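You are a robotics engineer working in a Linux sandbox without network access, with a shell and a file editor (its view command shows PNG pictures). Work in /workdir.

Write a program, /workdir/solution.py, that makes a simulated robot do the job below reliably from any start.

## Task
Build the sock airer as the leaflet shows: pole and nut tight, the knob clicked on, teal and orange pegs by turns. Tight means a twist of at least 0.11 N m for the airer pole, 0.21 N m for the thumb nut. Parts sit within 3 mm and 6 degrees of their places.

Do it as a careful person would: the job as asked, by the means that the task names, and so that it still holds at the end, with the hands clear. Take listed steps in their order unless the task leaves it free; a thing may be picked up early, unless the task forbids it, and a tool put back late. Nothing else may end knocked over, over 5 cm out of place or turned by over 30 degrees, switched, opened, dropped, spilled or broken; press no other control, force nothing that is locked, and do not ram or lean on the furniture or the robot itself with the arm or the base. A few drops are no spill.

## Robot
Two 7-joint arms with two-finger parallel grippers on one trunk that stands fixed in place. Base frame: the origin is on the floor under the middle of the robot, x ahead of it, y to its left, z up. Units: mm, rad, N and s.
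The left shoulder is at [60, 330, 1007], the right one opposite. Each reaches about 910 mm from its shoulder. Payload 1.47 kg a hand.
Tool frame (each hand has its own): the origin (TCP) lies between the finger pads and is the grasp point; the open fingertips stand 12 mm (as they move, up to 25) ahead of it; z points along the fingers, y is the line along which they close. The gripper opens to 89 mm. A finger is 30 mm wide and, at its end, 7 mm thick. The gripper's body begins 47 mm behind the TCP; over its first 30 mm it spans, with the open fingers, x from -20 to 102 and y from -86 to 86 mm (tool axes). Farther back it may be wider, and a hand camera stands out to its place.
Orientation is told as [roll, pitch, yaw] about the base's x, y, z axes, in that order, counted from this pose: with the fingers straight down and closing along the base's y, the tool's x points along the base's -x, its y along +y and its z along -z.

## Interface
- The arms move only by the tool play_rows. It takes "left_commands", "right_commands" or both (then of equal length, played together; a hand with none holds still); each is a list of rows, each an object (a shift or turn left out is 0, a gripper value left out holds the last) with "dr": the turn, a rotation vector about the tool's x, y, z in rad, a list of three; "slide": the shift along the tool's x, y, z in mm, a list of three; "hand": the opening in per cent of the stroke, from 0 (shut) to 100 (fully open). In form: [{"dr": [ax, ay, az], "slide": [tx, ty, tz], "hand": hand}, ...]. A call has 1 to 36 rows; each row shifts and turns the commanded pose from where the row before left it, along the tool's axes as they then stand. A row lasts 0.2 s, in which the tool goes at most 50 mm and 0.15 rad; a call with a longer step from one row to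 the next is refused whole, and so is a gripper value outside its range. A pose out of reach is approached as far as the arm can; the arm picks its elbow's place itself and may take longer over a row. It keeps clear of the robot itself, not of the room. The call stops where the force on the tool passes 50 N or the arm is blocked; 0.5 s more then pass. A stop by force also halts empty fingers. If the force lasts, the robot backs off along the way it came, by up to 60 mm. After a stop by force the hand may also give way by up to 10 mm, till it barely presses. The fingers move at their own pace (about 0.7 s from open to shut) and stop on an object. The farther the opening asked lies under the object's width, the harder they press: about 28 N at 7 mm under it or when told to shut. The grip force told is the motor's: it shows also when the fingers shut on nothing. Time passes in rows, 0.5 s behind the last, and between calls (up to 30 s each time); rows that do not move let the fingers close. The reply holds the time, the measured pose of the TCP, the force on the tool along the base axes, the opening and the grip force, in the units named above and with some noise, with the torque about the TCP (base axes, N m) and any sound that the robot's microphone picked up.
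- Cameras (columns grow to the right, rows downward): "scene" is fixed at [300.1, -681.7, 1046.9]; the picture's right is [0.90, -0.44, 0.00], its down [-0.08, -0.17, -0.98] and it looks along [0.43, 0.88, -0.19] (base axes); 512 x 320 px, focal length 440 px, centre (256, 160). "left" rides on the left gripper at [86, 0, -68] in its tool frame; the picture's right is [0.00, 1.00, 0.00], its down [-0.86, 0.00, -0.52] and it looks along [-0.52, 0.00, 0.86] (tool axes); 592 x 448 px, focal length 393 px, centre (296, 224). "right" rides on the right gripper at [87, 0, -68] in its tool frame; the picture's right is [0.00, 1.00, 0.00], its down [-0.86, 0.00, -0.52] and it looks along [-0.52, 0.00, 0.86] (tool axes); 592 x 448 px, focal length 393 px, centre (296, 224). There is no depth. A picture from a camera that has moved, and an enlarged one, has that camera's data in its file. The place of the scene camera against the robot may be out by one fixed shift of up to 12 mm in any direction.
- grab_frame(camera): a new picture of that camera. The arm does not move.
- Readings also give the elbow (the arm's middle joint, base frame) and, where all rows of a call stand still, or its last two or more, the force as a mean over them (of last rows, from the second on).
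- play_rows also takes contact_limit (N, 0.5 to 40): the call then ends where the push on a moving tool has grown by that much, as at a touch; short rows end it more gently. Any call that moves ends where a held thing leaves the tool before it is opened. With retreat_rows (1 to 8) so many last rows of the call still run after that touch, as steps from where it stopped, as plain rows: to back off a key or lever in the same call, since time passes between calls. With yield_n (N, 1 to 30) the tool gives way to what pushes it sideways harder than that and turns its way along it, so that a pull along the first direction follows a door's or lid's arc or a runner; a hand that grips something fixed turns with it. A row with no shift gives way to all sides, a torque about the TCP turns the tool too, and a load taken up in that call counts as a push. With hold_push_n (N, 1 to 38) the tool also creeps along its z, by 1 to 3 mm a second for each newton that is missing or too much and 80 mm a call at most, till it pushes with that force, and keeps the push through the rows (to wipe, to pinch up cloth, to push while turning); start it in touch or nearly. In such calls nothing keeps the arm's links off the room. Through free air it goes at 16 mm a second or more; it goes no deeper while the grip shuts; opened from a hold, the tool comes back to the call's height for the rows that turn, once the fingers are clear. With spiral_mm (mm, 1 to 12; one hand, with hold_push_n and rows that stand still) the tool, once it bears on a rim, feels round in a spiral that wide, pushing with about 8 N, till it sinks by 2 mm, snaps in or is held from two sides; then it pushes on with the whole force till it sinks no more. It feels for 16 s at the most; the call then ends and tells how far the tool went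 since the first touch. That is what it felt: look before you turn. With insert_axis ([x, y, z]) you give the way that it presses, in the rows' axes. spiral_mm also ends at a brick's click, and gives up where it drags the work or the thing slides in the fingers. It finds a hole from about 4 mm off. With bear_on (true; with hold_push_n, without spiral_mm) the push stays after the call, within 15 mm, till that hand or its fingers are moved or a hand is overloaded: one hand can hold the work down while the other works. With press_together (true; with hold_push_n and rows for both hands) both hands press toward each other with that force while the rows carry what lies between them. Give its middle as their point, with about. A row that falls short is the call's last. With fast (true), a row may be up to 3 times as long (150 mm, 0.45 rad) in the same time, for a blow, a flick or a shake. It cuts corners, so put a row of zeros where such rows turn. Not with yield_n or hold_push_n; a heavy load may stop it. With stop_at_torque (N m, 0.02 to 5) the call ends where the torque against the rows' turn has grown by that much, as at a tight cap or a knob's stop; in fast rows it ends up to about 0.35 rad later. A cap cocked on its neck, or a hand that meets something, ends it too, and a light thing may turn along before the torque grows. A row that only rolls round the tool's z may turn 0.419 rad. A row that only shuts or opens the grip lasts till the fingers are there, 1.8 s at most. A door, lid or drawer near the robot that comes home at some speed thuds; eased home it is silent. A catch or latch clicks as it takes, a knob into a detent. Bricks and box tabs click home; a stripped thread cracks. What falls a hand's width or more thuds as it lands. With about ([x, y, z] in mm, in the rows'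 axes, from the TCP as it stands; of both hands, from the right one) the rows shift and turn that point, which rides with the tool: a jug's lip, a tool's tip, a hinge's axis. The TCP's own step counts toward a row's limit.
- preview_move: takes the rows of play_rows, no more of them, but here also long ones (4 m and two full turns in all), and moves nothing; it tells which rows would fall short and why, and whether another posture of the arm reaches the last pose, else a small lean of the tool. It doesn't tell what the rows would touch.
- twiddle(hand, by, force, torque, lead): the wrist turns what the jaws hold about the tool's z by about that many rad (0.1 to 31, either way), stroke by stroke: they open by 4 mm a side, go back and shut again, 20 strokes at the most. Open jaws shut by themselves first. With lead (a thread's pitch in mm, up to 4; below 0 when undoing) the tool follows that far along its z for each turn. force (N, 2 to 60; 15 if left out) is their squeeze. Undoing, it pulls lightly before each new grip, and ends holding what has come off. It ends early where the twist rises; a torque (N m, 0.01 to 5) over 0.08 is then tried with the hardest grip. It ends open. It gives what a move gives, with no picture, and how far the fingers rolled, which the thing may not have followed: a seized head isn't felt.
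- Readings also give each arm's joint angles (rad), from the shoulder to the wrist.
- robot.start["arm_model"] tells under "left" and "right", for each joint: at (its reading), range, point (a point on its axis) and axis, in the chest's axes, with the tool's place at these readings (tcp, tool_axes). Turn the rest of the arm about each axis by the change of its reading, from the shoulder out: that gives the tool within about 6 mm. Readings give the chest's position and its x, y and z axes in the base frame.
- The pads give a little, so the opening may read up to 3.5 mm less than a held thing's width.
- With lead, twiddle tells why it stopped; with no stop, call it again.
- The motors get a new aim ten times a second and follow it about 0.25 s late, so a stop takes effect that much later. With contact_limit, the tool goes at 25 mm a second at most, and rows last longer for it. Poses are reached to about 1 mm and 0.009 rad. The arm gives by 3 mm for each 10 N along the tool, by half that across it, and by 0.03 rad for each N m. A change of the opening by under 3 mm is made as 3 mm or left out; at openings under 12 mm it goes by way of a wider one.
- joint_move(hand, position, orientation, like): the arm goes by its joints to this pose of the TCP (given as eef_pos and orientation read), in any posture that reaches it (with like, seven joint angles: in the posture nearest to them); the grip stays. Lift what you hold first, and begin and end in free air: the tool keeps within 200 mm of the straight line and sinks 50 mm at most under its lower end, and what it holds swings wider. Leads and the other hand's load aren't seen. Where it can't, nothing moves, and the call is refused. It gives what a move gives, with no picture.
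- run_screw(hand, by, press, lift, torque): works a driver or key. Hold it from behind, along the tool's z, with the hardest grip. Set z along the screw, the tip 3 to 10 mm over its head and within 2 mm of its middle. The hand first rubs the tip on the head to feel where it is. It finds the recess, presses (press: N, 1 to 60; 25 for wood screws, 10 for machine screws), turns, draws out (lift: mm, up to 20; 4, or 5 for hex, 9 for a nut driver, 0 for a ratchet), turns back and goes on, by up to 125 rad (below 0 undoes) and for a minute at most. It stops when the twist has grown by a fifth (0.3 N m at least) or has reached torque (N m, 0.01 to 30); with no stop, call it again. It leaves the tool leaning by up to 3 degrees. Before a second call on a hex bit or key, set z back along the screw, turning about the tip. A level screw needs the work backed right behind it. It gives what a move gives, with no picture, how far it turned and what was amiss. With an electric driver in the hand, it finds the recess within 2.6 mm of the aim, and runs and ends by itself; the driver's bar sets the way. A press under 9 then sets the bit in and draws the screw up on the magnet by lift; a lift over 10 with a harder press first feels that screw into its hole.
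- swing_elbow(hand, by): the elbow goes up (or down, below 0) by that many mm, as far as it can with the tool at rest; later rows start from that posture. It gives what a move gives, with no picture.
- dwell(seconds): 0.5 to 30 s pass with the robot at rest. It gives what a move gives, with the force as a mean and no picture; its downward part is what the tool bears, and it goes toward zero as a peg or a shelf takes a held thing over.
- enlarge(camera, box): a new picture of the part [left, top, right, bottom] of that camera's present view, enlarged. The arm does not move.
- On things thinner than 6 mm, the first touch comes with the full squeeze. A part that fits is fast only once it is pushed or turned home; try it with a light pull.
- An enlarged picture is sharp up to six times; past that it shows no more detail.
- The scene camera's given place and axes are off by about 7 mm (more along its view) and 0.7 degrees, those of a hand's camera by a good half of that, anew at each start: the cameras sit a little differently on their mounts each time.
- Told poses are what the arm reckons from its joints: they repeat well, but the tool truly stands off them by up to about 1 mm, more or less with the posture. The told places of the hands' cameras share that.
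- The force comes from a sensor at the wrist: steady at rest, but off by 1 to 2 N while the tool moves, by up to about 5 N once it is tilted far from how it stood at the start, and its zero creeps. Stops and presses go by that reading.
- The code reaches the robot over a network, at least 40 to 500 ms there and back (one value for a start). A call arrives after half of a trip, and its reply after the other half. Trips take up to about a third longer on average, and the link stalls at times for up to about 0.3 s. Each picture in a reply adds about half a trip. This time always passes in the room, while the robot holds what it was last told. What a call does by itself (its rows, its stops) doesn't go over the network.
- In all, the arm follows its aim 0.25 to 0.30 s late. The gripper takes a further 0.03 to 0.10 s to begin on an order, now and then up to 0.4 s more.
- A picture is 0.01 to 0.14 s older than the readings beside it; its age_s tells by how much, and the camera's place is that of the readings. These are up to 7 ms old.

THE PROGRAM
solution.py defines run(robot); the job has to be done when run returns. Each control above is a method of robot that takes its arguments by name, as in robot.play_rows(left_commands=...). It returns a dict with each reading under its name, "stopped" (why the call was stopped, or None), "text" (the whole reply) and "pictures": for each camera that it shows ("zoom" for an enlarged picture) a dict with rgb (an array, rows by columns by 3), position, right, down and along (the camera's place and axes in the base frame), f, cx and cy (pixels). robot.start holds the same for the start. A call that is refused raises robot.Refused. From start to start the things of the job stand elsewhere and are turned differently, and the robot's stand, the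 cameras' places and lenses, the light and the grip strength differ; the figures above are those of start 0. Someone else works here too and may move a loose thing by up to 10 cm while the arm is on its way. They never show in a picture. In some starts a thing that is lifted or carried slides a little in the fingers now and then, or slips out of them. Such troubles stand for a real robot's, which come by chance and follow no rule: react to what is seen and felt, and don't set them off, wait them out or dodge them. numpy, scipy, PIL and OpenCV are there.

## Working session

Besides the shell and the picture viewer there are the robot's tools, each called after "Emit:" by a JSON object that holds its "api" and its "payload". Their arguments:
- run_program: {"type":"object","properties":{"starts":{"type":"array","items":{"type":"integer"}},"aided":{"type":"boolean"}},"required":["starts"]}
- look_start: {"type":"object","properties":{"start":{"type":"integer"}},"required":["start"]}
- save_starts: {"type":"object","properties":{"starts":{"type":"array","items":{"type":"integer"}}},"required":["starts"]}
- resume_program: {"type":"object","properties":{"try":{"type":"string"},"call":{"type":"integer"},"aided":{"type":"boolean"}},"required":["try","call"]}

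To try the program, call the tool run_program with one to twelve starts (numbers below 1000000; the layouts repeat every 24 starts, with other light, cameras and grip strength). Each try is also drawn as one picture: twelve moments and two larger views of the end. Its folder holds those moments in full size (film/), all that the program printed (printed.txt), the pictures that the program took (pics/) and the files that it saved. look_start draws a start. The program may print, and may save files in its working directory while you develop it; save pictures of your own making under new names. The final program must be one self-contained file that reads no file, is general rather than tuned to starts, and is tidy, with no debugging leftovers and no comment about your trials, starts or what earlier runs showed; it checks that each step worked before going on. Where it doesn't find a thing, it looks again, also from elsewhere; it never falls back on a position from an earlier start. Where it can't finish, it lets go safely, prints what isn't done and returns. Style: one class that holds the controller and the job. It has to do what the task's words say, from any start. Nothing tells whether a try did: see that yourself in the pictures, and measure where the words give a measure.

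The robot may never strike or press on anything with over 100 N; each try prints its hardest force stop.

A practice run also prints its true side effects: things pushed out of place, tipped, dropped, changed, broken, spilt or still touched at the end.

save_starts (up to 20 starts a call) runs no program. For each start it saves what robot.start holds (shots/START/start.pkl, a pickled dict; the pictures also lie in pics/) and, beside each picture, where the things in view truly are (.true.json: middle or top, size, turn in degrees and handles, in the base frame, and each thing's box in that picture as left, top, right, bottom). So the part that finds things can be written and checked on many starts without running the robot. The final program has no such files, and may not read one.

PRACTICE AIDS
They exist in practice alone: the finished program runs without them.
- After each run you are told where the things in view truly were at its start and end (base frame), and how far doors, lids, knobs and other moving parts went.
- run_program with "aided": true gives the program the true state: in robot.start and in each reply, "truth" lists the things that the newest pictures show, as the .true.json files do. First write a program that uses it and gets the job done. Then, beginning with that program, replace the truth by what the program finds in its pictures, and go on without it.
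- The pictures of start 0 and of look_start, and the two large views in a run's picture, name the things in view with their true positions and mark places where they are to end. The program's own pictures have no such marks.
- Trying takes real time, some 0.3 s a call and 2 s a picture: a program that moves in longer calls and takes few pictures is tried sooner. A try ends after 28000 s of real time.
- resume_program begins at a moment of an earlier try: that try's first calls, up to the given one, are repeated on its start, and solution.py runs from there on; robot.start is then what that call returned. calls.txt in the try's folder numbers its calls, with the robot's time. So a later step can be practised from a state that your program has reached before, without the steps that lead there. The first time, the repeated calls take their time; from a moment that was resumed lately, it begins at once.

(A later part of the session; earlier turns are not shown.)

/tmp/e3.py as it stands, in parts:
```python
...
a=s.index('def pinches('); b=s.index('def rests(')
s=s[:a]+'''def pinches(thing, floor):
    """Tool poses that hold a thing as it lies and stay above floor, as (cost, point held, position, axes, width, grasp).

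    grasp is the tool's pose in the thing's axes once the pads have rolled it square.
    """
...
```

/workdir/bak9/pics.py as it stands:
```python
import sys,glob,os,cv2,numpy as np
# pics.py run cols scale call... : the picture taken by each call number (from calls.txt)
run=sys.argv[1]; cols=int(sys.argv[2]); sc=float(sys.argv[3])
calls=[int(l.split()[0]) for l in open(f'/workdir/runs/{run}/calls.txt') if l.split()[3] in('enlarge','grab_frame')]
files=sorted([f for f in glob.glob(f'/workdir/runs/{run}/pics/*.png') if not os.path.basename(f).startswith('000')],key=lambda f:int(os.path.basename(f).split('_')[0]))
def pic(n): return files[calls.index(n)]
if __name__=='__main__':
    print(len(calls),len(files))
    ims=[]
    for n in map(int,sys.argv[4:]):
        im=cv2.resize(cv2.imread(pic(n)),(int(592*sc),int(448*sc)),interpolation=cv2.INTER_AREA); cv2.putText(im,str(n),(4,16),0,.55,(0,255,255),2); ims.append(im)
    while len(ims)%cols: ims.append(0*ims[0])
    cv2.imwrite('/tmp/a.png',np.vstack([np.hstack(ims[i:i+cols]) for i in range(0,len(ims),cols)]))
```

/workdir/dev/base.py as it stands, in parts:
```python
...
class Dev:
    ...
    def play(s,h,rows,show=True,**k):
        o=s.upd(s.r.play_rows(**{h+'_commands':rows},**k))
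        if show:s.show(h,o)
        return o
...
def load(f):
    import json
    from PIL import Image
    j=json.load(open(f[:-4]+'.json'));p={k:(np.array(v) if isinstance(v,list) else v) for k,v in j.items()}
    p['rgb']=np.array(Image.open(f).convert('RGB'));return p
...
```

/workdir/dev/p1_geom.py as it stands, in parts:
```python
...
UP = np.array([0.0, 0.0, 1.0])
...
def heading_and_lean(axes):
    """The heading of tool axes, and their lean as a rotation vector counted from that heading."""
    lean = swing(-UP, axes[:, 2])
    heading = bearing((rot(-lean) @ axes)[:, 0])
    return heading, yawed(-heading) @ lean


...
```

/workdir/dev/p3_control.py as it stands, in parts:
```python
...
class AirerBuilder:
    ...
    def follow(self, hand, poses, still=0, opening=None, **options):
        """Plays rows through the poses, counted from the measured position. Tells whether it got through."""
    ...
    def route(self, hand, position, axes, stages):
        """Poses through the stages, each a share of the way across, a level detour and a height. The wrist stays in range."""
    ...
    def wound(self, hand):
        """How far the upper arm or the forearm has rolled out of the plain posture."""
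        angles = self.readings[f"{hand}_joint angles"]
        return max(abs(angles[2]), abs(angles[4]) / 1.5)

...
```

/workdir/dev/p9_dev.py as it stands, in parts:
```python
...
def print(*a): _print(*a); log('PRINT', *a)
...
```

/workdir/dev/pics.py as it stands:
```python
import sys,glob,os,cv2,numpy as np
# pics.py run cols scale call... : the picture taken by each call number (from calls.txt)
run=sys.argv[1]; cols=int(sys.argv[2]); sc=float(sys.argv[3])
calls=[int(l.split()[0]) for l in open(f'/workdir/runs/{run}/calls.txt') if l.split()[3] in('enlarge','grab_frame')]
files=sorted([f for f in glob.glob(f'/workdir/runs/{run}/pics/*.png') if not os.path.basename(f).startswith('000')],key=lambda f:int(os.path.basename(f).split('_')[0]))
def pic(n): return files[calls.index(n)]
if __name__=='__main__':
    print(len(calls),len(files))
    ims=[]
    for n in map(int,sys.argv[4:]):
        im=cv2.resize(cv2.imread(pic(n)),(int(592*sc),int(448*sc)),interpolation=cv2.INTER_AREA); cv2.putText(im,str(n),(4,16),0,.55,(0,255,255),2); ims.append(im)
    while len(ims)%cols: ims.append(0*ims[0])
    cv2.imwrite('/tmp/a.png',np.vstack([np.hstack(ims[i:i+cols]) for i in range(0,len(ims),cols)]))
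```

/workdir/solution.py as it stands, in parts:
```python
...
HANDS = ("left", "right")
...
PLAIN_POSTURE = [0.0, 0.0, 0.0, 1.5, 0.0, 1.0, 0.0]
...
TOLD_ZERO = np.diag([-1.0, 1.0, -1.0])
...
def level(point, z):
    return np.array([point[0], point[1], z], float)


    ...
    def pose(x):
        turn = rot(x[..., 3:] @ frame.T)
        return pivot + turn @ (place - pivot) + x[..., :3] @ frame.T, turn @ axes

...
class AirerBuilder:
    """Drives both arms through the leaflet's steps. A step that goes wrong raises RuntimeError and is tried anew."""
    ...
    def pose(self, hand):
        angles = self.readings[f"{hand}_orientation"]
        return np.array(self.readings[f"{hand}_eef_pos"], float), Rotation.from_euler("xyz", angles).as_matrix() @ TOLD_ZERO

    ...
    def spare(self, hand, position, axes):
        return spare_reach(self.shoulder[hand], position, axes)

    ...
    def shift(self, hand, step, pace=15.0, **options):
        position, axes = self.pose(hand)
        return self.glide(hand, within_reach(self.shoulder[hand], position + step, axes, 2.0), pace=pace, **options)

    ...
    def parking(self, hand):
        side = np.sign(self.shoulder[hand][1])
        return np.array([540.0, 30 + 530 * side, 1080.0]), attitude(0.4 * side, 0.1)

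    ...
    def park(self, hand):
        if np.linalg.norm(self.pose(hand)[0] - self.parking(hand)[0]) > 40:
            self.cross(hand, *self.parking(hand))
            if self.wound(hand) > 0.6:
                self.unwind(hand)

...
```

```bash
cd /workdir; sed -n 225,470p runs/053_start338/calls.txt | cut -c1-60 | tr '\n' ';' | sed 's/play_rows/P/g; s/  */ /g' | cut -c1-7000; python dev/pics.py 053_start338 6 0.4 303 305 307 324 325 339 348 349 359 368 369 448
```

```text
225 657.2 s P;226 658.4 s P;227 659.4 s P;228 662.2 s P;229 669.9 s P;230 675.0 s P;231 676.3 s dwell;232 676.6 s enlarge;233 680.0 s P;234 681.3 s dwell;235 681.5 s enlarge;236 685.5 s P;237 686.9 s dwell;238 687.1 s enlarge;239 692.1 s P;240 698.2 s P;241 703.3 s joint_move;242 709.4 s P;243 710.7 s dwell;244 711.0 s enlarge;245 726.2 s P;246 733.9 s P;247 735.9 s P;248 738.0 s P;249 739.2 s P;250 740.8 s P;251 743.0 s P;252 753.2 s P;253 754.8 s P;254 762.6 s P;255 764.6 s P;256 766.2 s P;257 766.4 s enlarge;258 768.1 s P;259 768.4 s enlarge;260 770.7 s P;261 770.9 s enlarge;262 772.8 s P;263 774.4 s P;264 777.4 s P;265 778.7 s P;266 779.9 s P;267 782.5 s P;268 789.1 s P;269 793.8 s P;270 795.2 s P;271 796.8 s P;272 798.6 s P;273 799.9 s dwell;274 800.2 s enlarge;275 800.8 s enlarge;276 802.0 s P;277 803.0 s P;278 803.9 s P;279 804.9 s P;280 805.9 s P;281 807.9 s P;282 808.9 s P;283 809.9 s P;284 813.8 s P;285 819.5 s P;286 819.7 s grab_frame;287 825.7 s P;288 827.6 s P;289 829.2 s P;290 831.3 s P;291 832.6 s dwell;292 832.9 s enlarge;293 833.5 s enlarge;294 835.4 s P;295 836.4 s P;296 837.6 s P;297 839.0 s P;298 844.6 s P;299 844.9 s grab_frame;300 850.9 s P;301 852.2 s P;302 853.7 s P;303 855.7 s P;304 857.0 s dwell;305 857.3 s enlarge;306 857.9 s enlarge;307 859.8 s P;308 860.8 s P;309 862.0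 s P;310 863.7 s P;311 869.8 s P;312 870.0 s grab_frame;313 876.2 s P;314 877.6 s P;315 879.0 s P;316 881.1 s P;317 882.5 s dwell;318 882.7 s enlarge;319 883.3 s enlarge;320 885.2 s P;321 886.2 s P;322 887.4 s P;323 888.8 s P;324 894.5 s P;325 894.7 s grab_frame;326 900.4 s P;327 901.8 s P;328 903.2 s P;329 905.4 s P;330 906.7 s dwell;331 906.9 s enlarge;332 907.5 s enlarge;333 909.3 s P;334 910.3 s P;335 911.4 s P;336 912.6 s P;337 916.0 s P;338 916.9 s P;339 918.3 s P;340 920.8 s P;341 922.2 s P;342 929.4 s P;343 936.2 s P;344 937.4 s P;345 938.4 s P;346 941.2 s P;347 944.3 s P;348 949.3 s P;349 955.3 s joint_move;350 960.2 s P;351 961.5 s dwell;352 961.8 s enlarge;353 965.2 s P;354 966.5 s dwell;355 966.8 s enlarge;356 970.8 s P;357 972.1 s dwell;358 972.4 s enlarge;359 976.9 s P;360 982.9 s P;361 988.6 s joint_move;362 994.5 s P;363 995.9 s dwell;364 996.1 s enlarge;365 1008.2 s P;366 1009.2 s P;367 1013.0 s P;368 1017.9 s P;
80 80Traceback (most recent call last):
  File "/workdir/dev/pics.py", line 11, in <module>
    im=cv2.resize(cv2.imread(pic(n)),(int(592*sc),int(448*sc)),interpolation=cv2.INTER_AREA); cv2.putText(im,str(n),(4,16),0,.55,(0,255,255),2); ims.append(im)
                             ~~~^^^
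  File "/workdir/dev/pics.py", line 6, in pic
    def pic(n): return files[calls.index(n)]
                             ~~~~~~~~~~~^^^
ValueError: 303 is not in list
```

```bash
cd /workdir; python dev/pics.py 053_start338 4 0.55 232 235 238 244 257 259 261 274 275 286 292 293; sed -n 140,282p dev/p6_steps.py
```

```text
80 80
            self.fit_arm()
            if len(self.find("arm", "fitted")) == 6:
                self.inspect()

    def fit_nut(self):
        self.thread_on("nut", "disc", 3.5)
        height = SEAT["nut"] + THREAD["nut"] + 3 + tip_ahead(PARTS["nut"].width)
        self.screw("nut", height, [0.29] * 5 + [0.26])
        self.inspect()

    def fit_knob(self):
        """Sets the knob on the pole's tip and presses it with shut fingers until it is heard to click.

        The arm gives sideways as it pushes, which would tilt the knob, so each step also steers back over it.
        """
        self.clicked &= bool(self.find("knob", "fitted"))
        self.thread_on("knob", "nut", 7.5)
        hand, top = "left", self.site("knob") + (PARTS["knob"].height + tip_ahead(0.0)) * UP
        axes = attitude(self.radial(hand, top))
        self.travel(hand, top + 20 * UP, axes, 0.0)
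        self.settle(hand, top + 10 * UP, axes)
        unloaded = self.push(hand)
        touched = not self.shift(hand, -16 * UP, 1.5, contact_limit=4.0)
        for _ in range(26):
            if not touched or self.clicked or self.push(hand) - unloaded > 38:
                break
            self.shift(hand, level(top - self.pose(hand)[0], -1.5), still=4)
        self.shift(hand, 75 * UP)
        if not (touched and self.clicked):
            raise RuntimeError("the knob doesn't click on")

    def peg_at(self, arm):
        """The kind of peg that is known to sit in an arm's eye, if any."""
        return next((kind for kind in PEGS for peg in self.find(kind, "fitted") if apart(peg.place, eye_of(arm)) < 40), None)

    def fit_peg(self):
        """Puts a peg into the next free eye round the airer, of the other colour than the one before it."""
        arms = sorted(self.find("arm", "fitted"), key=lambda arm: bearing(arm.axes[:, 0]))
        fitted = [self.peg_at(arm) for arm in arms]
        index = min((k for k in range(6) if fitted[k] is None), key=lambda k: fitted[k - 1] is None)
        arm, kind = arms[index], PEGS[fitted[index - 1] == PEGS[0]]
        top = SEAT[kind] + PEG_SHANK
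        thing, hand = self.fetch(kind, level(eye_of(arm), SEAT[kind]), PEG_SHANK + 10)
        yaw = self.hover(level(eye_of(arm), SEAT[kind]), top, 45.0)
        goal = level(eye_of(self.sight_airer(hand, "arm", arm)), SEAT[kind])
        self.insert(goal, yaw, top, 3.0)
        self.let_go(hand, thing.width + 10, "fitted", 40.0)
        thing.place, thing.axes = goal, UPRIGHT

    def fit_pegs(self):
        while any(self.wanted(kind) for kind in PEGS) or self.held is not None:
            self.fit_peg()
            if not any(self.wanted(kind) for kind in PEGS):
                self.inspect()

    # ------------------------------------------------------------ checking and recovering

    def inspect(self):
        """Looks down on the airer to see where it stands, how it is turned and which arms and pegs it has."""
        hand = "right" if self.held is not None and self.held.hand == "left" else "left"
        for height, roll in ((1190, 0.0), (1190, 0.4), (1230, -0.4)):
            axes = attitude(self.radial(hand, self.site("foot")) + roll, LOOK_DOWN)
            view = self.view_from(hand, level(self.site("foot"), height), axes)
            hits = spot(view, "foot", self.site("foot"), 160, least=0.35)
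            moved = hits[0][1] - self.site("foot") if hits else None
            if hits and np.linalg.norm(moved) > 3.5:
                for thing in self.things:
                    thing.place = thing.place + moved * (thing.state == "fitted")
            if hits and np.linalg.norm(moved) < 30:
                break
        else:
            raise RuntimeError("the airer can't be made out")
        if self.find("hub", "fitted"):
            yaws = arm_yaws(view, self.site("arm"), [bearing(arm.axes[:, 0]) for arm in self.find("arm", "fitted")])
            if yaws and self.find("disc", "fitted"):
                yaws = yaws[0] + np.arange(6) * np.pi / 3
            arms = [new_thing("arm", self.site("arm") + SOCKET_RADIUS * toward(yaw), yawed(yaw), "fitted") for yaw in yaws]
            pegs = [new_thing(kind, level(eye_of(arm), SEAT[kind]), UPRIGHT, "fitted") for arm, kind in product(arms, PEGS)
                    if self.peg_at(arm) == kind or self.peg_at(arm) is None and self.missing(kind) and self.find("knob", "fitted")
                    if peg_in(view, arm, kind, self.peg_at(arm) == kind)]
            self.things = [t for t in self.things if t.state != "fitted" or t.kind not in PEGS + ("arm",)] + arms + pegs
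            if arms:
                self.find("hub", "fitted")[0].axes = arms[0].axes

    def draw_clear(self):
        """Lifts both hands out of whatever they are at, and parks them. A part caught on its thread stays there."""
        for hand in sorted(HANDS, key=lambda hand: self.pose(hand)[0][2]):
            self.aim[hand], self.retreating = self.pose(hand)[1], True
            if self.pose(hand)[0][2] < 1040:
                if self.held is None or self.held.hand != hand:
                    self.grip(hand, self.width(hand) + 10)
                elif self.held.kind in THREAD and not self.shift(hand, 15 * UP, 3.0, contact_limit=7.0):
                    self.let_go(hand, self.held.width + 14, "fitted")
                self.shift(hand, self.sidestep(hand, *self.pose(hand), self.surroundings(hand)), 10.0)
                self.shift(hand, (1050 - self.pose(hand)[0][2]) * UP, 10.0)
            self.retreating = False
            self.park(hand)

    def recover(self):
        self.draw_clear()
        if self.find("foot", "fitted"):
            self.inspect()
        if self.held is None:
            self.survey()

    def attempt(self, name, step):
        """Tries a step until it works, for as long as the tries get further. Tells whether it was done."""
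        failures, progress = 0, None
        while failures < 6:
            try:
                if progress is not None:
                    self.recover()
                step()
                return True
            except (RuntimeError, ValueError, IndexError, self.robot.Refused) as setback:
                print(f"Setback while trying to {name}: {setback}.")
                self.setbacks += 1
                fitted = sum(thing.state == "fitted" for thing in self.things)
                failures = 1 if progress is None or fitted > progress else failures + 1
                progress = max(fitted, progress or 0)
        return False

    def clear_hands(self):
        self.draw_clear()
        self.put_back()
        self.draw_clear()

    def steps(self):
        return [("find the parts", self.get_ready), ("place the foot", self.place_foot), ("screw on the pole", self.fit_pole),
                ("fit the bush", lambda: self.thread_on("bush")), ("fit the hub", lambda: self.thread_on("hub")),
                ("fit the arms", self.fit_arms), ("fit the disc", lambda: self.thread_on("disc")),
                ("screw on the nut", self.fit_nut), ("click on the knob", self.fit_knob), ("fit the pegs", self.fit_pegs)]

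    def build(self):
        steps = self.steps()
        while steps and self.attempt(*steps[0]):
            steps.pop(0)
        self.attempt("clear the hands", self.clear_hands)
        print("Not done: " + ", ".join(name for name, _ in steps) + "." if steps else "The sock airer is built.")


def run(robot):
    AirerBuilder(robot).build()
```

View /tmp/a.png

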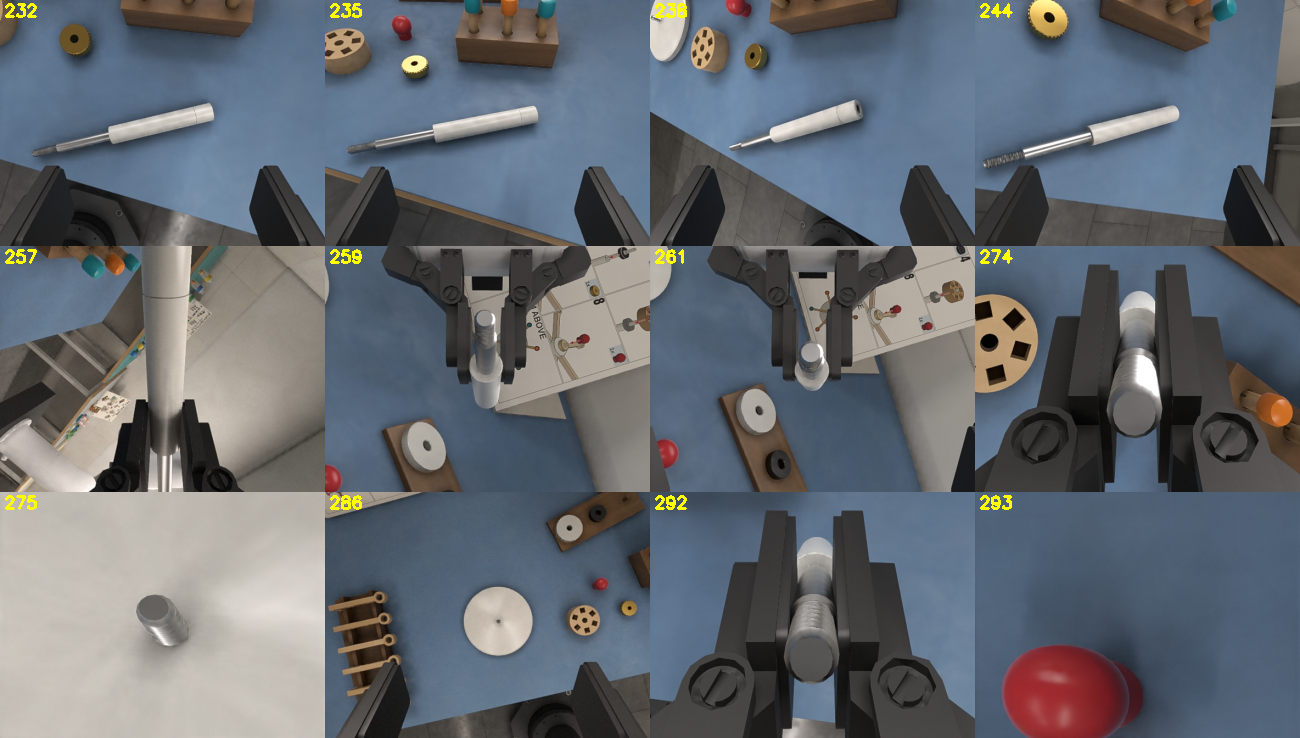

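```bash
cd /workdir; cat > /tmp/q.py <<'E'
import sys,json,glob,os,numpy as np
run='053_start338'
calls=[int(l.split()[0]) for l in open(f'/workdir/runs/{run}/calls.txt') if l.split()[3] in('enlarge','grab_frame')]
files=sorted([f for f in glob.glob(f'/workdir/runs/{run}/pics/*.png') if not os.path.basename(f).startswith('000')],key=lambda f:int(os.path.basename(f).split('_')[0]))
for n in (274,275,292,293,305,306,319,332):
    f=files[calls.index(n)]
    j=json.load(open(f[:-4]+'.json'))
    print(n,os.path.basename(f),{k:(np.round(v,2).tolist() if not isinstance(v,(str,dict)) else v) for k,v in j.items() if not isinstance(v,str)})
E
python /tmp/q.py | cut -c1-420; grep -n "def spare_reach" -A22 dev/p1_geom.py; grep -n "def grasp" -A16 dev/p*.py | cut -d- -f3- | head -40; grep -n '"pole":' dev/p1_geom.py dev/p2_vision.py | head
```

```text
274 324_zoom.png {'position': [641.6, 45.5, 1087.2], 'right': [0.69, -0.67, 0.29], 'down': [-0.65, -0.74, -0.16], 'along': [0.32, -0.08, -0.94], 'f': 884.8, 'cx': 306.1, 'cy': -56.2, 'age_s': 0.1}
275 325_zoom.png {'position': [641.6, 45.5, 1087.2], 'right': [0.69, -0.67, 0.29], 'down': [-0.65, -0.74, -0.16], 'along': [0.32, -0.08, -0.94], 'f': 2350.7, 'cx': 1716.2, 'cy': 762.2, 'age_s': 0.1}
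292 348_zoom.png {'position': [731.0, -204.7, 1092.2], 'right': [0.2, -0.98, 0.09], 'down': [-0.97, -0.19, 0.13], 'along': [-0.11, -0.11, -0.99], 'f': 884.8, 'cx': 310.6, 'cy': -56.2, 'age_s': 0.08}
293 349_zoom.png {'position': [731.0, -204.7, 1092.2], 'right': [0.2, -0.98, 0.09], 'down': [-0.97, -0.19, 0.13], 'along': [-0.11, -0.11, -0.99], 'f': 2348.1, 'cx': 1768.1, 'cy': 633.2, 'age_s': 0.09}
305 368_zoom.png {'position': [727.9, -208.5, 1108.4], 'right': [0.18, -0.98, 0.07], 'down': [-0.98, -0.17, 0.12], 'along': [-0.1, -0.09, -0.99], 'f': 884.8, 'cx': 306.1, 'cy': -56.2, 'age_s': 0.07}
306 369_zoom.png {'position': [727.9, -208.5, 1108.4], 'right': [0.18, -0.98, 0.07], 'down': [-0.98, -0.17, 0.12], 'along': [-0.1, -0.09, -0.99], 'f': 2350.7, 'cx': 1770.0, 'cy': 534.9, 'age_s': 0.08}
319 389_zoom.png {'position': [724.1, -211.9, 1121.3], 'right': [0.16, -0.99, 0.05], 'down': [-0.98, -0.16, 0.1], 'along': [-0.1, -0.06, -0.99], 'f': 2348.1, 'cx': 1768.1, 'cy': 495.8, 'age_s': 0.08}
332 408_zoom.png {'position': [719.5, -204.0, 1136.3], 'right': [0.17, -0.98, 0.03], 'down': [-0.98, -0.17, 0.08], 'along': [-0.08, -0.04, -1.0], 'f': 2348.1, 'cx': 1768.1, 'cy': 477.9, 'age_s': 0.08}
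107:def spare_reach(shoulder, position, axes):
108-    return ARM_SPAN - np.linalg.norm(wrist_point(shoulder, position, axes) - shoulder)
109-
110-
111-def within_reach(shoulder, position, axes, spare=5.0):
112-    """The position, drawn toward the shoulder as far as the arm needs."""
113-    while spare_reach(shoulder, position, axes) < spare and apart(position, shoulder) > 300:
114-        position = position + 2.0 * toward(bearing(shoulder - position))
115-    return position
116-
117-
118-def tip_ahead(width):
119-    """How far the fingertips stand ahead of the TCP at that opening."""
120-    return np.sqrt(55.0 ** 2 - (width / 2 - 8.9) ** 2) - 29.5
121-
122-
123-def gripper_boxes(width):
124-    """The hand with its camera and wrist, as boxes in the tool's axes."""
125-    tip = tip_ahead(width)
126-    fingers = [[(-half, half), sorted((side * width / 2, side * (width / 2 + thick))), (tip - end, tip - start)]
127-               for side in (-1, 1)
128-               for half, thick, start, end in ((15.5, 7, 0, 12), (15.5, 13, 12, 42), (16, 24, 42, 58), (20, 48, 58, 95))]
129-    body = [[(-21, 29), (-51, 51), (-80, -44)], [(-38, 38), (-51, 51), (-152, -80)], [(-57, -32), (-18, 18), (-122, -81)],
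dev/p2_vision.py:191:def grasp(kind, lean):
    """The tool's position and axes, in the part's axes, as it holds the part."""
    part = PARTS[kind]
    tip = tip_ahead(part.width)
    if kind == "arm":
        return np.array([26.0, 0.0, part.bite + tip]), attitude(np.pi)
    axes = attitude(0.0, lean)
    on_axis, corner = axes @ [-15.5 * min(1.0, lean / 0.75), 0, tip], axes @ [-15.5, 0, tip]
    return np.array([-on_axis[0], 0.0, part.bite - corner[2]]), axes


# ---------------------------------------------------------------- pictures

def make_view(picture, mount, fingers=None, gain=1.0):
    """A picture with its camera and the hand in it; mount is the camera's true shift and turn from the told place."""
    u, _, vt = np.linalg.svd(np.array([picture["right"], picture["down"], picture["along"]], float).T)
    axes = u @ vt

dev/p4_take.py:102:    def grasp_now(self):
        """The tool's position and axes in the held thing's axes."""
        return -self.held.turn.T @ self.held.offset, self.held.turn.T

    def fetch(self, kind, goal, rise=30.0):
        """Gets a part of that kind into a hand, held such that it can be fitted at goal. Returns it and the hand."""
        if self.held is not None and self.held.kind != kind:
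            self.put_back()
        ways = self.ways(kind, goal, rise)
        for _ in range(9):
            if self.held is None:
                self.pick_up(self.loose(kind), ways, goal)
            elif self.held.ready:
                return self.held, self.held.hand
            elif not self.hand_over(ways):
                self.lay_down()
        raise RuntimeError(f"the {kind} can't be got the right way up")
dev/p2_vision.py:12:THREAD = {"pole": 3.5, "nut": 7.5}  # how far above its seat a threaded part rests before it is turned
dev/p2_vision.py:137:    "pole": turned_part(
dev/p2_vision.py:179:SEAT = {"foot": TABLE, "pole": 758.0, "bush": 863.0, "hub": 873.0, "arm": 879.0, "disc": 909.0, "nut": 919.0,
```

```bash
cd /workdir; cat dev/build.sh; grep -n "PLAIN_POSTURE =\|ARM_SPAN =\|WRIST_BACK" dev/p1_geom.py; sed -n 95,106p dev/p1_geom.py
python - <<'E'
src=open('/workdir/bak9/solution.py').read()
src+='''

def run(robot):
    b = AirerBuilder(robot)
    def show(tag):
        r = b.readings
        print(tag, r["right_eef_pos"], r["right_orientation"], r["right_joint angles"], r["right_elbow"], "spare", round(b.spare("right", *b.pose("right")), 1))
    show("start"); print(robot.start["text"][:500])
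    print(robot.start["arm_model"]["right"]["range"])
    call = b.call
    def logged(control, **a):
        try:
            r = call(control, **a)
        except robot.Refused as e:
            print("REFUSED", control, e); raise
        show(control + str(len(a.get("right_commands", []))))
        print("   ", [l for l in r["text"].splitlines() if not l.startswith(("left", "right_", "chest", "time"))], r["stopped"])
        return r
    b.call = logged
    b.shift("right", 15 * UP, 3.0)
    b.shift("right", (1050 - b.pose("right")[0][2]) * UP, 10.0)
    b.park("right")
    b.park("right")
'''
open('/workdir/solution.py','w').write(src)
E
```

```text
#!/bin/bash
cd /workdir
cat dev/p1_geom.py dev/p2_vision.py dev/p2b_stray.py dev/p3_control.py dev/p4_take.py dev/p5_rescue.py dev/p6_steps.py > solution.py
if [ "$1" != final ]; then cat dev/p9_dev.py >> solution.py; fi
python3 -c "import ast;ast.parse(open('/workdir/solution.py').read())"
19:ARM_SPAN, WRIST_BACK, WRIST_ASIDE = 649.0, 247.0, 76.0
20:PLAIN_POSTURE = [0.0, 0.0, 0.0, 1.5, 0.0, 1.0, 0.0]
91:    behind = position - WRIST_BACK * axes[:, 2]

def forearm_gaps(points, shoulder, position, axes):
    """Each point's distance from the wrist and forearm, with the elbow straight ahead of the shoulder or swung out."""
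    gaps = []
    for anchor in (shoulder, shoulder + [130, 170 * np.sign(shoulder[1]), 150]):
        wrist = wrist_point(anchor, position, axes)
        along = np.clip((points - wrist) @ unit(anchor - wrist), 0, 400)
        gaps.append(np.linalg.norm(points - wrist - np.outer(along, unit(anchor - wrist)), axis=1)
                    - np.interp(along, [0, 150], [58, 75]))
    return np.minimum(*gaps)
```

Emit:
{"api": "resume_program", "payload": {"try": "053_start338", "call": 280}}

```text
start 338: the program crashed; ended at 805 s after 0 calls; force stops 0; side effects: airer pole is still touched; picture: runs/054_start338/film.png
truly, at the start (base frame, mm): airer foot middle [762.0, 229.0, 756.0], turned -56.0 degrees; bearing bush middle [825.0, -53.0, 753.0], turned -75.0 degrees; airer hub middle [618.0, 45.0, 752.0], turned -58.0 degrees; airer arm middle [547.0, 449.0, 762.0], turned -90.0 degrees; dolly peg middle [678.0, -131.0, 781.0], turned -80.0 degrees; airer arm middle [588.0, 449.0, 762.0], turned -90.0 degrees; dolly peg middle [685.0, -170.0, 781.0], turned -80.0 degrees; airer arm middle [630.0, 449.0, 762.0], turned -90.0 degrees; dolly peg middle [692.0, -210.0, 781.0], turned -80.0 degrees; airer arm middle [672.0, 448.0, 762.0], turned -90.0 degrees; dolly peg middle [717.0, -124.0, 781.0], turned -80.0 degrees; airer arm middle [714.0, 448.0, 762.0], turned -90.0 degrees; dolly peg middle [724.0, -163.0, 781.0], turned -80.0 degrees; airer arm middle [756.0, 448.0, 762.0], turned -90.0 degrees; dolly peg middle [731.0, -202.0, 781.0], turned -80.0 degrees; clamp disc middle [809.0, 10.0, 753.0], turned -75.0 degrees
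truly, at the end (base frame, mm): airer foot middle [659.0, 190.0, 756.0], turned -58.0 degrees; bearing bush middle [825.0, -53.0, 753.0], turned -75.0 degrees; airer hub middle [623.0, 25.0, 752.0], turned -60.0 degrees; airer arm middle [547.0, 449.0, 762.0], turned -90.0 degrees; dolly peg middle [678.0, -131.0, 781.0], turned -80.0 degrees; airer arm middle [588.0, 449.0, 762.0], turned -90.0 degrees; dolly peg middle [685.0, -170.0, 781.0], turned -80.0 degrees; airer arm middle [630.0, 449.0, 762.0], turned -90.0 degrees; dolly peg middle [692.0, -210.0, 781.0], turned -80.0 degrees; airer arm middle [672.0, 448.0, 762.0], turned -90.0 degrees; dolly peg middle [717.0, -124.0, 781.0], turned -80.0 degrees; airer arm middle [714.0, 448.0, 762.0], turned -90.0 degrees; dolly peg middle [724.0, -163.0, 781.0], turned -80.0 degrees; airer arm middle [756.0, 448.0, 762.0], turned -90.0 degrees; dolly peg middle [731.0, -202.0, 781.0], turned -80.0 degrees; clamp disc middle [809.0, 10.0, 753.0], turned -75.0 degrees
Traceback (most recent call last):
  File "solution.py", line 1957, in run
    b = AirerBuilder(robot)
  File "solution.py", line 866, in __init__
    self.camera = {hand: self.camera_on_tool(hand) for hand in HANDS}
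                         ~~~~~~~~~~~~~~~~~~~^^^^^^
  File "solution.py", line 1102, in camera_on_tool
    view, (position, axes) = make_view(self.robot.start["pictures"][hand], np.zeros(6)), self.pose(hand)
                                       ~~~~~~~~~~~~~~~~~~~~~~~~~~~~^^^^^^
KeyError: 'left'
```

```bash
cd /workdir; grep -n "def run" -A22 dev/p9_dev.py | head -60
python - <<'E'
s=open('/workdir/solution.py').read()
s=s.replace("    b = AirerBuilder(robot)\n","""    robot.start["pictures"] = {h: robot.grab_frame(camera=h)["pictures"][h] for h in HANDS}
    print(list(robot.start))
    b = AirerBuilder(robot)
""")
open('/workdir/solution.py','w').write(s)
E
```

```text
110:def run(robot):
111-    global DEV
112-    s = robot.start; first = 0
113-    if s['time_s'] > 0:
114-        def off(f):
115-            t, x, y = map(float, os.path.basename(f)[3:-4].split('_'))
116-            return abs(t-s['time_s'])*.2+abs(x-s['left_eef_pos'][0])+abs(y-s['right_eef_pos'][1])-1e-4*int(f.split('/')[-2][:3])
117-        f = min(glob.glob(globals().get('CK', '/workdir/runs/*/ck_*.pkl')), key=off); print(f, off(f))
118-        DEV = Dev.__new__(Dev); first, state = pickle.load(open(f, 'rb'))
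119-        DEV.gain = dict.fromkeys(HANDS, 1.0); DEV.setbacks = 0; DEV.__dict__.update(state); DEV.robot = robot; DEV.readings = dict(s)
120-        for t in DEV.things:
121-            if t.state == 'fitted' and abs(t.place[2]-SEAT[t.kind]) < 1.5: t.place = level(t.place, SEAT[t.kind])
122-    else:
123-        DEV = Dev(robot); DEV.n = 0; DEV.taken = Counter()
124-        rng = np.random.default_rng(int(s['pictures']['scene']['rgb'].sum()))
125-        DEV.drops = {(k, int(rng.integers(PARTS[k].count))+1): int(rng.integers(0, 40)) for k, p in DROPS.items() if rng.random() < p}
126-        log('DROPS', DEV.drops)
127-    t0 = time.time()
128-    try:
129-        DEV.step = first
130-        if s['time_s'] > 0: exec(globals().get('BEFORE', ''), {**globals(), "d": DEV})
131-        if getattr(DEV, 'pending', False): DEV.attempt('recover', DEV.recover)
132-        for i, (name, step) in enumerate(DEV.steps()):
```

Emit:
{"api": "resume_program", "payload": {"try": "053_start338", "call": 280}}

```text
start 338: the program ran to its end; ended at 813 s after 12 calls; force stops 0; side effects: airer pole is still touched; picture: runs/055_start338/film.png
truly, at the start (base frame, mm): airer foot middle [762.0, 229.0, 756.0], turned -56.0 degrees; bearing bush middle [825.0, -53.0, 753.0], turned -75.0 degrees; airer hub middle [618.0, 45.0, 752.0], turned -58.0 degrees; airer arm middle [547.0, 449.0, 762.0], turned -90.0 degrees; dolly peg middle [678.0, -131.0, 781.0], turned -80.0 degrees; airer arm middle [588.0, 449.0, 762.0], turned -90.0 degrees; dolly peg middle [685.0, -170.0, 781.0], turned -80.0 degrees; airer arm middle [630.0, 449.0, 762.0], turned -90.0 degrees; dolly peg middle [692.0, -210.0, 781.0], turned -80.0 degrees; airer arm middle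 [672.0, 448.0, 762.0], turned -90.0 degrees; dolly peg middle [717.0, -124.0, 781.0], turned -80.0 degrees; airer arm middle [714.0, 448.0, 762.0], turned -90.0 degrees; dolly peg middle [724.0, -163.0, 781.0], turned -80.0 degrees; airer arm middle [756.0, 448.0, 762.0], turned -90.0 degrees; dolly peg middle [731.0, -202.0, 781.0], turned -80.0 degrees; clamp disc middle [809.0, 10.0, 753.0], turned -75.0 degrees
truly, at the end (base frame, mm): airer foot middle [659.0, 190.0, 756.0], turned -58.0 degrees; bearing bush middle [825.0, -53.0, 753.0], turned -75.0 degrees; airer hub middle [623.0, 25.0, 752.0], turned -60.0 degrees; airer arm middle [547.0, 449.0, 762.0], turned -90.0 degrees; dolly peg middle [678.0, -131.0, 781.0], turned -80.0 degrees; airer arm middle [588.0, 449.0, 762.0], turned -90.0 degrees; dolly peg middle [685.0, -170.0, 781.0], turned -80.0 degrees; airer arm middle [630.0, 449.0, 762.0], turned -90.0 degrees; dolly peg middle [692.0, -210.0, 781.0], turned -80.0 degrees; airer arm middle [672.0, 448.0, 762.0], turned -90.0 degrees; dolly peg middle [717.0, -124.0, 781.0], turned -80.0 degrees; airer arm middle [714.0, 448.0, 762.0], turned -90.0 degrees; dolly peg middle [724.0, -163.0, 781.0], turned -80.0 degrees; airer arm middle [756.0, 448.0, 762.0], turned -90.0 degrees; dolly peg middle [731.0, -202.0, 781.0], turned -80.0 degrees; clamp disc middle [809.0, 10.0, 753.0], turned -75.0 degrees
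ition', 'chest axes', 'pictures', 'arm_model']
start [649.8, 9.6, 982.5] [0.382, 0.679, -2.096] [3.061, -1.126, -1.597, 1.316, 1.443, -1.124, -2.695] [327.9, -298.9, 1132.0] spare 182.9
time_s: 805.2
left_eef_pos: [541.1, 559.6, 1082.4]
left_orientation: [-0.002, 0.098, -2.747]
left_contact_force: [-0.1, 0.8, 0.0]
left_torque: [-0.13, 0.02, -0.04]
left_grip_width: 31.9
left_gripper_force: 0.1
left_joint angles: [-0.698, 0.11, 0.269, 1.609, -0.028, 1.328, -0.031]
left_elbow: [132.0, 372.0, 1293.0]
right_eef_pos: [649.8, 9.6, 982.5]
right_orientation: [0.382, 0.679, -2.096]
right_contact_force: [0.7, -0.2, 0.3]
right_torque: [-0.01, 0.23, 0.05]
right_grip_width: 10.0
right_grippe
[[-3.05433, 3.05433], [-2.02458, 2.05949], [-3.05433, 3.05433], [-0.05236, 3.15905], [-3.05433, 3.05433], [-1.65806, 3.10669], [-3.05433, 3.05433]]
play_rows6 [651.2, 6.6, 992.7] [0.375, 0.689, -2.108] [3.056, -1.131, -1.564, 1.302, 1.436, -1.145, -2.705] [329.0, -300.9, 1132.0] spare 181.8
    ["right joints allow a turn about the tool's z of: [5.76, -0.349]"] None
play_rows6 [651.8, 5.9, 997.4] [0.375, 0.689, -2.119] [3.065, -1.126, -1.564, 1.279, 1.443, -1.154, -2.71] [328.2, -298.1, 1133.2] spare 180.5
    ['right hand out of reach, approached as far as the arm can: row 1 (row 1: joint 1 at its end (1 is at the shoulder); short by 5.0 mm and 0.0 rad)', "right joints allow a turn about the tool's z of: [5.76, -0.349]"] None
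play_rows25 [651.8, 4.4, 1002.5] [0.374, 0.689, -2.119] [3.065, -1.121, -1.557, 1.269, 1.45, -1.161, -2.723] [327.0, -298.2, 1134.7] spare 179.9
    ['right hand out of reach, approached as far as the arm can: row 1 (row 1: joint 1 at its end (1 is at the shoulder); short by 9.0 mm and 0.0 rad)', "right joints allow a turn about the tool's z of: [5.76, -0.349]"] None
REFUSED joint_move it found no way there; nothing moved
REFUSED joint_move it found no way there; nothing moved
REFUSED joint_move it found no way there; nothing moved
play_rows25 [652.4, 3.5, 1006.1] [0.377, 0.697, -2.117] [3.058, -1.117, -1.552, 1.276, 1.45, -1.157, -2.721] [325.8, -300.0, 1136.0] spare 180.3
    ['right hand out of reach, approached as far as the arm can: row 1 (row 1: joint 1 at its end (1 is at the shoulder); short by 9.0 mm and 0.0 rad)', "right joints allow a turn about the tool's z of: [5.76, -0.349]"] None
REFUSED joint_move it found no way there; nothing moved
REFUSED joint_move it found no way there; nothing moved
REFUSED joint_move it found no way there; nothing moved
```

```bash
cd /workdir; cat > dev/probe.py <<'E'
import sys
head='''

def run(robot):
    robot.start["pictures"] = {h: robot.grab_frame(camera=h)["pictures"][h] for h in HANDS}
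    b = AirerBuilder(robot)
    H = "right"
    def show(tag):
        r = b.readings
        print(tag, np.round(r[H+"_eef_pos"]).tolist(), np.round(r[H+"_orientation"],2).tolist(), np.round(r[H+"_joint angles"],2).tolist(), np.round(r[H+"_elbow"]).tolist())
    show("start")
    call = b.call
    def logged(control, **a):
        try:
            r = call(control, **a)
        except robot.Refused as e:
            print("REF", a.get("position"), str(e)[:25]); raise
        show(control + str(len(a.get(H+"_commands", []))))
        x = [l[-110:] for l in r["text"].splitlines() if not l.startswith(("left_", "right_", "chest", "time")) and "allow a turn" not in l]
        if x or r["stopped"]: print("   ", x, r["stopped"])
        return r
    b.call = logged
    def jm(position, axes, like=None):
        try:
            b.call("joint_move", hand=H, position=np.round(position).tolist(), orientation=Rotation.from_matrix(axes @ TOLD_ZERO).as_euler("xyz").tolist(), **({"like": list(like)} if like is not None else {}))
            b.aim[H] = axes
            return True
        except robot.Refused:
            return False
'''
body=''.join('    '+l+'\n' for l in sys.stdin.read().splitlines())
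src=''.join(open(f'/workdir/dev/{p}.py').read() for p in 'p1_geom p2_vision p2b_stray p3_control p4_take p5_rescue p6_steps'.split())
open('/workdir/solution.py','w').write(src+head+body)
E
python dev/probe.py <<'E'
P, A = b.parking(H)
here = b.pose(H)[0]
for share in (0.7, 0.4, 0.0):
    for z in (1080, 1160):
        if jm(level(here + share * (P - here), z), A, PLAIN_POSTURE): return
b.call("swing_elbow", hand=H, by=200)
if jm(P, A, PLAIN_POSTURE): return
if jm(P, A):
    jm(P + 15 * UP, A, PLAIN_POSTURE)
E
```

```text
(no output)
```

Emit:
{"api": "resume_program", "payload": {"try": "053_start338", "call": 280}}

```text
start 338: the program ran to its end; ended at 809 s after 11 calls; force stops 0; side effects: airer pole is still touched; picture: runs/056_start338/film.png
truly, at the start (base frame, mm): airer foot middle [762.0, 229.0, 756.0], turned -56.0 degrees; bearing bush middle [825.0, -53.0, 753.0], turned -75.0 degrees; airer hub middle [618.0, 45.0, 752.0], turned -58.0 degrees; airer arm middle [547.0, 449.0, 762.0], turned -90.0 degrees; dolly peg middle [678.0, -131.0, 781.0], turned -80.0 degrees; airer arm middle [588.0, 449.0, 762.0], turned -90.0 degrees; dolly peg middle [685.0, -170.0, 781.0], turned -80.0 degrees; airer arm middle [630.0, 449.0, 762.0], turned -90.0 degrees; dolly peg middle [692.0, -210.0, 781.0], turned -80.0 degrees; airer arm middle [672.0, 448.0, 762.0], turned -90.0 degrees; dolly peg middle [717.0, -124.0, 781.0], turned -80.0 degrees; airer arm middle [714.0, 448.0, 762.0], turned -90.0 degrees; dolly peg middle [724.0, -163.0, 781.0], turned -80.0 degrees; airer arm middle [756.0, 448.0, 762.0], turned -90.0 degrees; dolly peg middle [731.0, -202.0, 781.0], turned -80.0 degrees; clamp disc middle [809.0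, 10.0, 753.0], turned -75.0 degrees
truly, at the end (base frame, mm): airer foot middle [659.0, 190.0, 756.0], turned -58.0 degrees; bearing bush middle [825.0, -53.0, 753.0], turned -75.0 degrees; airer hub middle [623.0, 25.0, 752.0], turned -60.0 degrees; airer arm middle [547.0, 449.0, 762.0], turned -90.0 degrees; dolly peg middle [678.0, -131.0, 781.0], turned -80.0 degrees; airer arm middle [588.0, 449.0, 762.0], turned -90.0 degrees; dolly peg middle [685.0, -170.0, 781.0], turned -80.0 degrees; airer arm middle [630.0, 449.0, 762.0], turned -90.0 degrees; dolly peg middle [692.0, -210.0, 781.0], turned -80.0 degrees; airer arm middle [672.0, 448.0, 762.0], turned -90.0 degrees; dolly peg middle [717.0, -124.0, 781.0], turned -80.0 degrees; airer arm middle [714.0, 448.0, 762.0], turned -90.0 degrees; dolly peg middle [724.0, -163.0, 781.0], turned -80.0 degrees; airer arm middle [756.0, 448.0, 762.0], turned -90.0 degrees; dolly peg middle [731.0, -202.0, 781.0], turned -80.0 degrees; clamp disc middle [809.0, 10.0, 753.0], turned -75.0 degrees
start [650.0, 10.0, 982.0] [0.38, 0.68, -2.1] [3.06, -1.13, -1.6, 1.32, 1.44, -1.12, -2.7] [328.0, -299.0, 1132.0]
REF [573.0, -347.0, 1080.0] it found no way there; no
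REF [573.0, -347.0, 1160.0] it found no way there; no
REF [606.0, -194.0, 1080.0] it found no way there; no
REF [606.0, -194.0, 1160.0] it found no way there; no
REF [650.0, 10.0, 1080.0] it found no way there; no
REF [650.0, 10.0, 1160.0] it found no way there; no
swing_elbow0 [650.0, 10.0, 982.0] [0.38, 0.68, -2.1] [3.06, -1.11, -1.62, 1.32, 1.46, -1.11, -2.69] [327.0, -299.0, 1136.0]
    ['right hand out of reach, approached as far as the arm can: row 1'] None
REF [540.0, -500.0, 1080.0] it found no way there; no
REF [540.0, -500.0, 1080.0] it found no way there; no
```

```bash
cd /workdir; python dev/probe.py <<'E'
P, A = b.parking(H)
here = b.pose(H)[0]
b.call("swing_elbow", hand=H, by=-30)
if jm(P, A, PLAIN_POSTURE): return
for share in (0.5, 0.0):
    if jm(level(here + share * (P - here), 1120), A, PLAIN_POSTURE): return
if jm(here + 80 * UP, b.pose(H)[1], PLAIN_POSTURE): return
if jm(here + 80 * UP, b.pose(H)[1]):
    if jm(P, A, PLAIN_POSTURE): return
if jm(P, A):
    jm(P + 15 * UP, A, PLAIN_POSTURE)
E
```

```text
(no output)
```

Emit:
{"api": "resume_program", "payload": {"try": "053_start338", "call": 280}}

```text
start 338: the program ran to its end; ended at 809 s after 9 calls; force stops 0; side effects: airer pole is still touched; picture: runs/057_start338/film.png
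truly, at the start (base frame, mm): airer foot middle [762.0, 229.0, 756.0], turned -56.0 degrees; bearing bush middle [825.0, -53.0, 753.0], turned -75.0 degrees; airer hub middle [618.0, 45.0, 752.0], turned -58.0 degrees; airer arm middle [547.0, 449.0, 762.0], turned -90.0 degrees; dolly peg middle [678.0, -131.0, 781.0], turned -80.0 degrees; airer arm middle [588.0, 449.0, 762.0], turned -90.0 degrees; dolly peg middle [685.0, -170.0, 781.0], turned -80.0 degrees; airer arm middle [630.0, 449.0, 762.0], turned -90.0 degrees; dolly peg middle [692.0, -210.0, 781.0], turned -80.0 degrees; airer arm middle [672.0, 448.0, 762.0], turned -90.0 degrees; dolly peg middle [717.0, -124.0, 781.0], turned -80.0 degrees; airer arm middle [714.0, 448.0, 762.0], turned -90.0 degrees; dolly peg middle [724.0, -163.0, 781.0], turned -80.0 degrees; airer arm middle [756.0, 448.0, 762.0], turned -90.0 degrees; dolly peg middle [731.0, -202.0, 781.0], turned -80.0 degrees; clamp disc middle [809.0, 10.0, 753.0], turned -75.0 degrees
truly, at the end (base frame, mm): airer foot middle [659.0, 190.0, 756.0], turned -58.0 degrees; bearing bush middle [825.0, -53.0, 753.0], turned -75.0 degrees; airer hub middle [623.0, 25.0, 752.0], turned -60.0 degrees; airer arm middle [547.0, 449.0, 762.0], turned -90.0 degrees; dolly peg middle [678.0, -131.0, 781.0], turned -80.0 degrees; airer arm middle [588.0, 449.0, 762.0], turned -90.0 degrees; dolly peg middle [685.0, -170.0, 781.0], turned -80.0 degrees; airer arm middle [630.0, 449.0, 762.0], turned -90.0 degrees; dolly peg middle [692.0, -210.0, 781.0], turned -80.0 degrees; airer arm middle [672.0, 448.0, 762.0], turned -90.0 degrees; dolly peg middle [717.0, -124.0, 781.0], turned -80.0 degrees; airer arm middle [714.0, 448.0, 762.0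], turned -90.0 degrees; dolly peg middle [724.0, -163.0, 781.0], turned -80.0 degrees; airer arm middle [756.0, 448.0, 762.0], turned -90.0 degrees; dolly peg middle [731.0, -202.0, 781.0], turned -80.0 degrees; clamp disc middle [809.0, 10.0, 753.0], turned -75.0 degrees
start [650.0, 10.0, 982.0] [0.38, 0.68, -2.1] [3.06, -1.13, -1.6, 1.32, 1.44, -1.12, -2.7] [328.0, -299.0, 1132.0]
swing_elbow0 [650.0, 10.0, 982.0] [0.38, 0.68, -2.1] [3.06, -1.14, -1.57, 1.31, 1.42, -1.14, -2.7] [330.0, -299.0, 1128.0]
    ['right hand out of reach, approached as far as the arm can: row 1'] None
REF [540.0, -500.0, 1080.0] it found no way there; no
REF [595.0, -245.0, 1120.0] it found no way there; no
REF [650.0, 10.0, 1120.0] it found no way there; no
REF [650.0, 10.0, 1062.0] it found no way there; no
REF [650.0, 10.0, 1062.0] it found no way there; no
REF [540.0, -500.0, 1080.0] it found no way there; no
```

```bash
cd /workdir; python dev/probe.py <<'E'
P, A = b.parking(H)
print("wound", b.wound(H), heading_and_lean(b.pose(H)[1]), b.pose(H)[1][:, 2])
poses = b.route(H, P, A, [(0, 0 * UP, 1080), (1, 0 * UP, 1080)])
for k in range(0, len(poses), 6):
    b.follow(H, poses[k:k + 6])
jm(P, A, PLAIN_POSTURE)
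E
```

```text
(no output)
```

Emit:
{"api": "resume_program", "payload": {"try": "053_start338", "call": 268}}

```text
start 338: the program ran to its end; ended at 803 s after 9 calls; force stops 0; side effects: airer pole is still touched; picture: runs/058_start338/film.png
truly, at the start (base frame, mm): airer foot middle [762.0, 229.0, 756.0], turned -56.0 degrees; bearing bush middle [825.0, -53.0, 753.0], turned -75.0 degrees; airer hub middle [618.0, 45.0, 752.0], turned -58.0 degrees; airer arm middle [547.0, 449.0, 762.0], turned -90.0 degrees; dolly peg middle [678.0, -131.0, 781.0], turned -80.0 degrees; airer arm middle [588.0, 449.0, 762.0], turned -90.0 degrees; dolly peg middle [685.0, -170.0, 781.0], turned -80.0 degrees; airer arm middle [630.0, 449.0, 762.0], turned -90.0 degrees; dolly peg middle [692.0, -210.0, 781.0], turned -80.0 degrees; airer arm middle [672.0, 448.0, 762.0], turned -90.0 degrees; dolly peg middle [717.0, -124.0, 781.0], turned -80.0 degrees; airer arm middle [714.0, 448.0, 762.0], turned -90.0 degrees; dolly peg middle [724.0, -163.0, 781.0], turned -80.0 degrees; airer arm middle [756.0, 448.0, 762.0], turned -90.0 degrees; dolly peg middle [731.0, -202.0, 781.0], turned -80.0 degrees; clamp disc middle [809.0, 10.0, 753.0], turned -75.0 degrees
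truly, at the end (base frame, mm): airer foot middle [659.0, 190.0, 756.0], turned -58.0 degrees; bearing bush middle [825.0, -53.0, 753.0], turned -75.0 degrees; airer hub middle [623.0, 25.0, 752.0], turned -60.0 degrees; airer arm middle [547.0, 449.0, 762.0], turned -90.0 degrees; dolly peg middle [678.0, -131.0, 781.0], turned -80.0 degrees; airer arm middle [588.0, 449.0, 762.0], turned -90.0 degrees; dolly peg middle [685.0, -170.0, 781.0], turned -80.0 degrees; airer arm middle [630.0, 449.0, 762.0], turned -90.0 degrees; dolly peg middle [692.0, -210.0, 781.0], turned -80.0 degrees; airer arm middle [672.0, 448.0, 762.0], turned -90.0 degrees; dolly peg middle [717.0, -124.0, 781.0], turned -80.0 degrees; airer arm middle [714.0, 448.0, 762.0], turned -90.0 degrees; dolly peg middle [724.0, -163.0, 781.0], turned -80.0 degrees; airer arm middle [756.0, 448.0, 762.0], turned -90.0 degrees; dolly peg middle [731.0, -202.0, 781.0], turned -80.0 degrees; clamp disc middle [809.0, 10.0, 753.0], turned -75.0 degrees
start [624.0, -34.0, 980.0] [1.2, 0.65, -0.94] [2.4, -0.9, -1.9, 2.27, -0.22, -0.51, -1.64] [271.0, -454.0, 1177.0]
wound 1.895 (1.7491731740424892, array([-0.99316786, -0.80471802,  0.        ])) [ 0.62519895  0.72523328 -0.28837991]
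play_rows6 [621.0, -57.0, 1080.0] [1.13, 0.63, -1.09] [2.16, -0.55, -1.64, 2.28, -0.06, -0.33, -1.43] [190.0, -430.0, 1255.0]
play_rows6 [604.0, -147.0, 1080.0] [0.85, 0.56, -1.65] [0.54, -0.15, -0.2, 2.38, 0.09, -0.07, -0.99] [71.0, -335.0, 1304.0]
play_rows6 [588.0, -237.0, 1082.0] [0.61, 0.47, -2.18] [-0.06, -0.27, 0.24, 2.31, -0.27, 0.37, -0.39] [32.0, -316.0, 1303.0]
play_rows6 [571.0, -328.0, 1080.0] [0.38, 0.35, -2.68] [-0.16, -0.23, 0.22, 2.13, -0.24, 0.79, -0.19] [44.0, -316.0, 1304.0]
play_rows6 [555.0, -417.0, 1080.0] [0.18, 0.22, 3.14] [-0.26, -0.12, 0.14, 1.92, -0.16, 1.1, -0.04] [79.0, -328.0, 1304.0]
play_rows6 [540.0, -500.0, 1080.0] [0.0, 0.1, 2.74] [-0.36, 0.02, 0.02, 1.72, -0.01, 1.31, 0.07] [115.0, -350.0, 1299.0]
joint_move0 [540.0, -500.0, 1081.0] [0.0, 0.1, 2.74] [-0.36, 0.02, 0.02, 1.71, -0.01, 1.31, 0.07] [116.0, -350.0, 1299.0]
```

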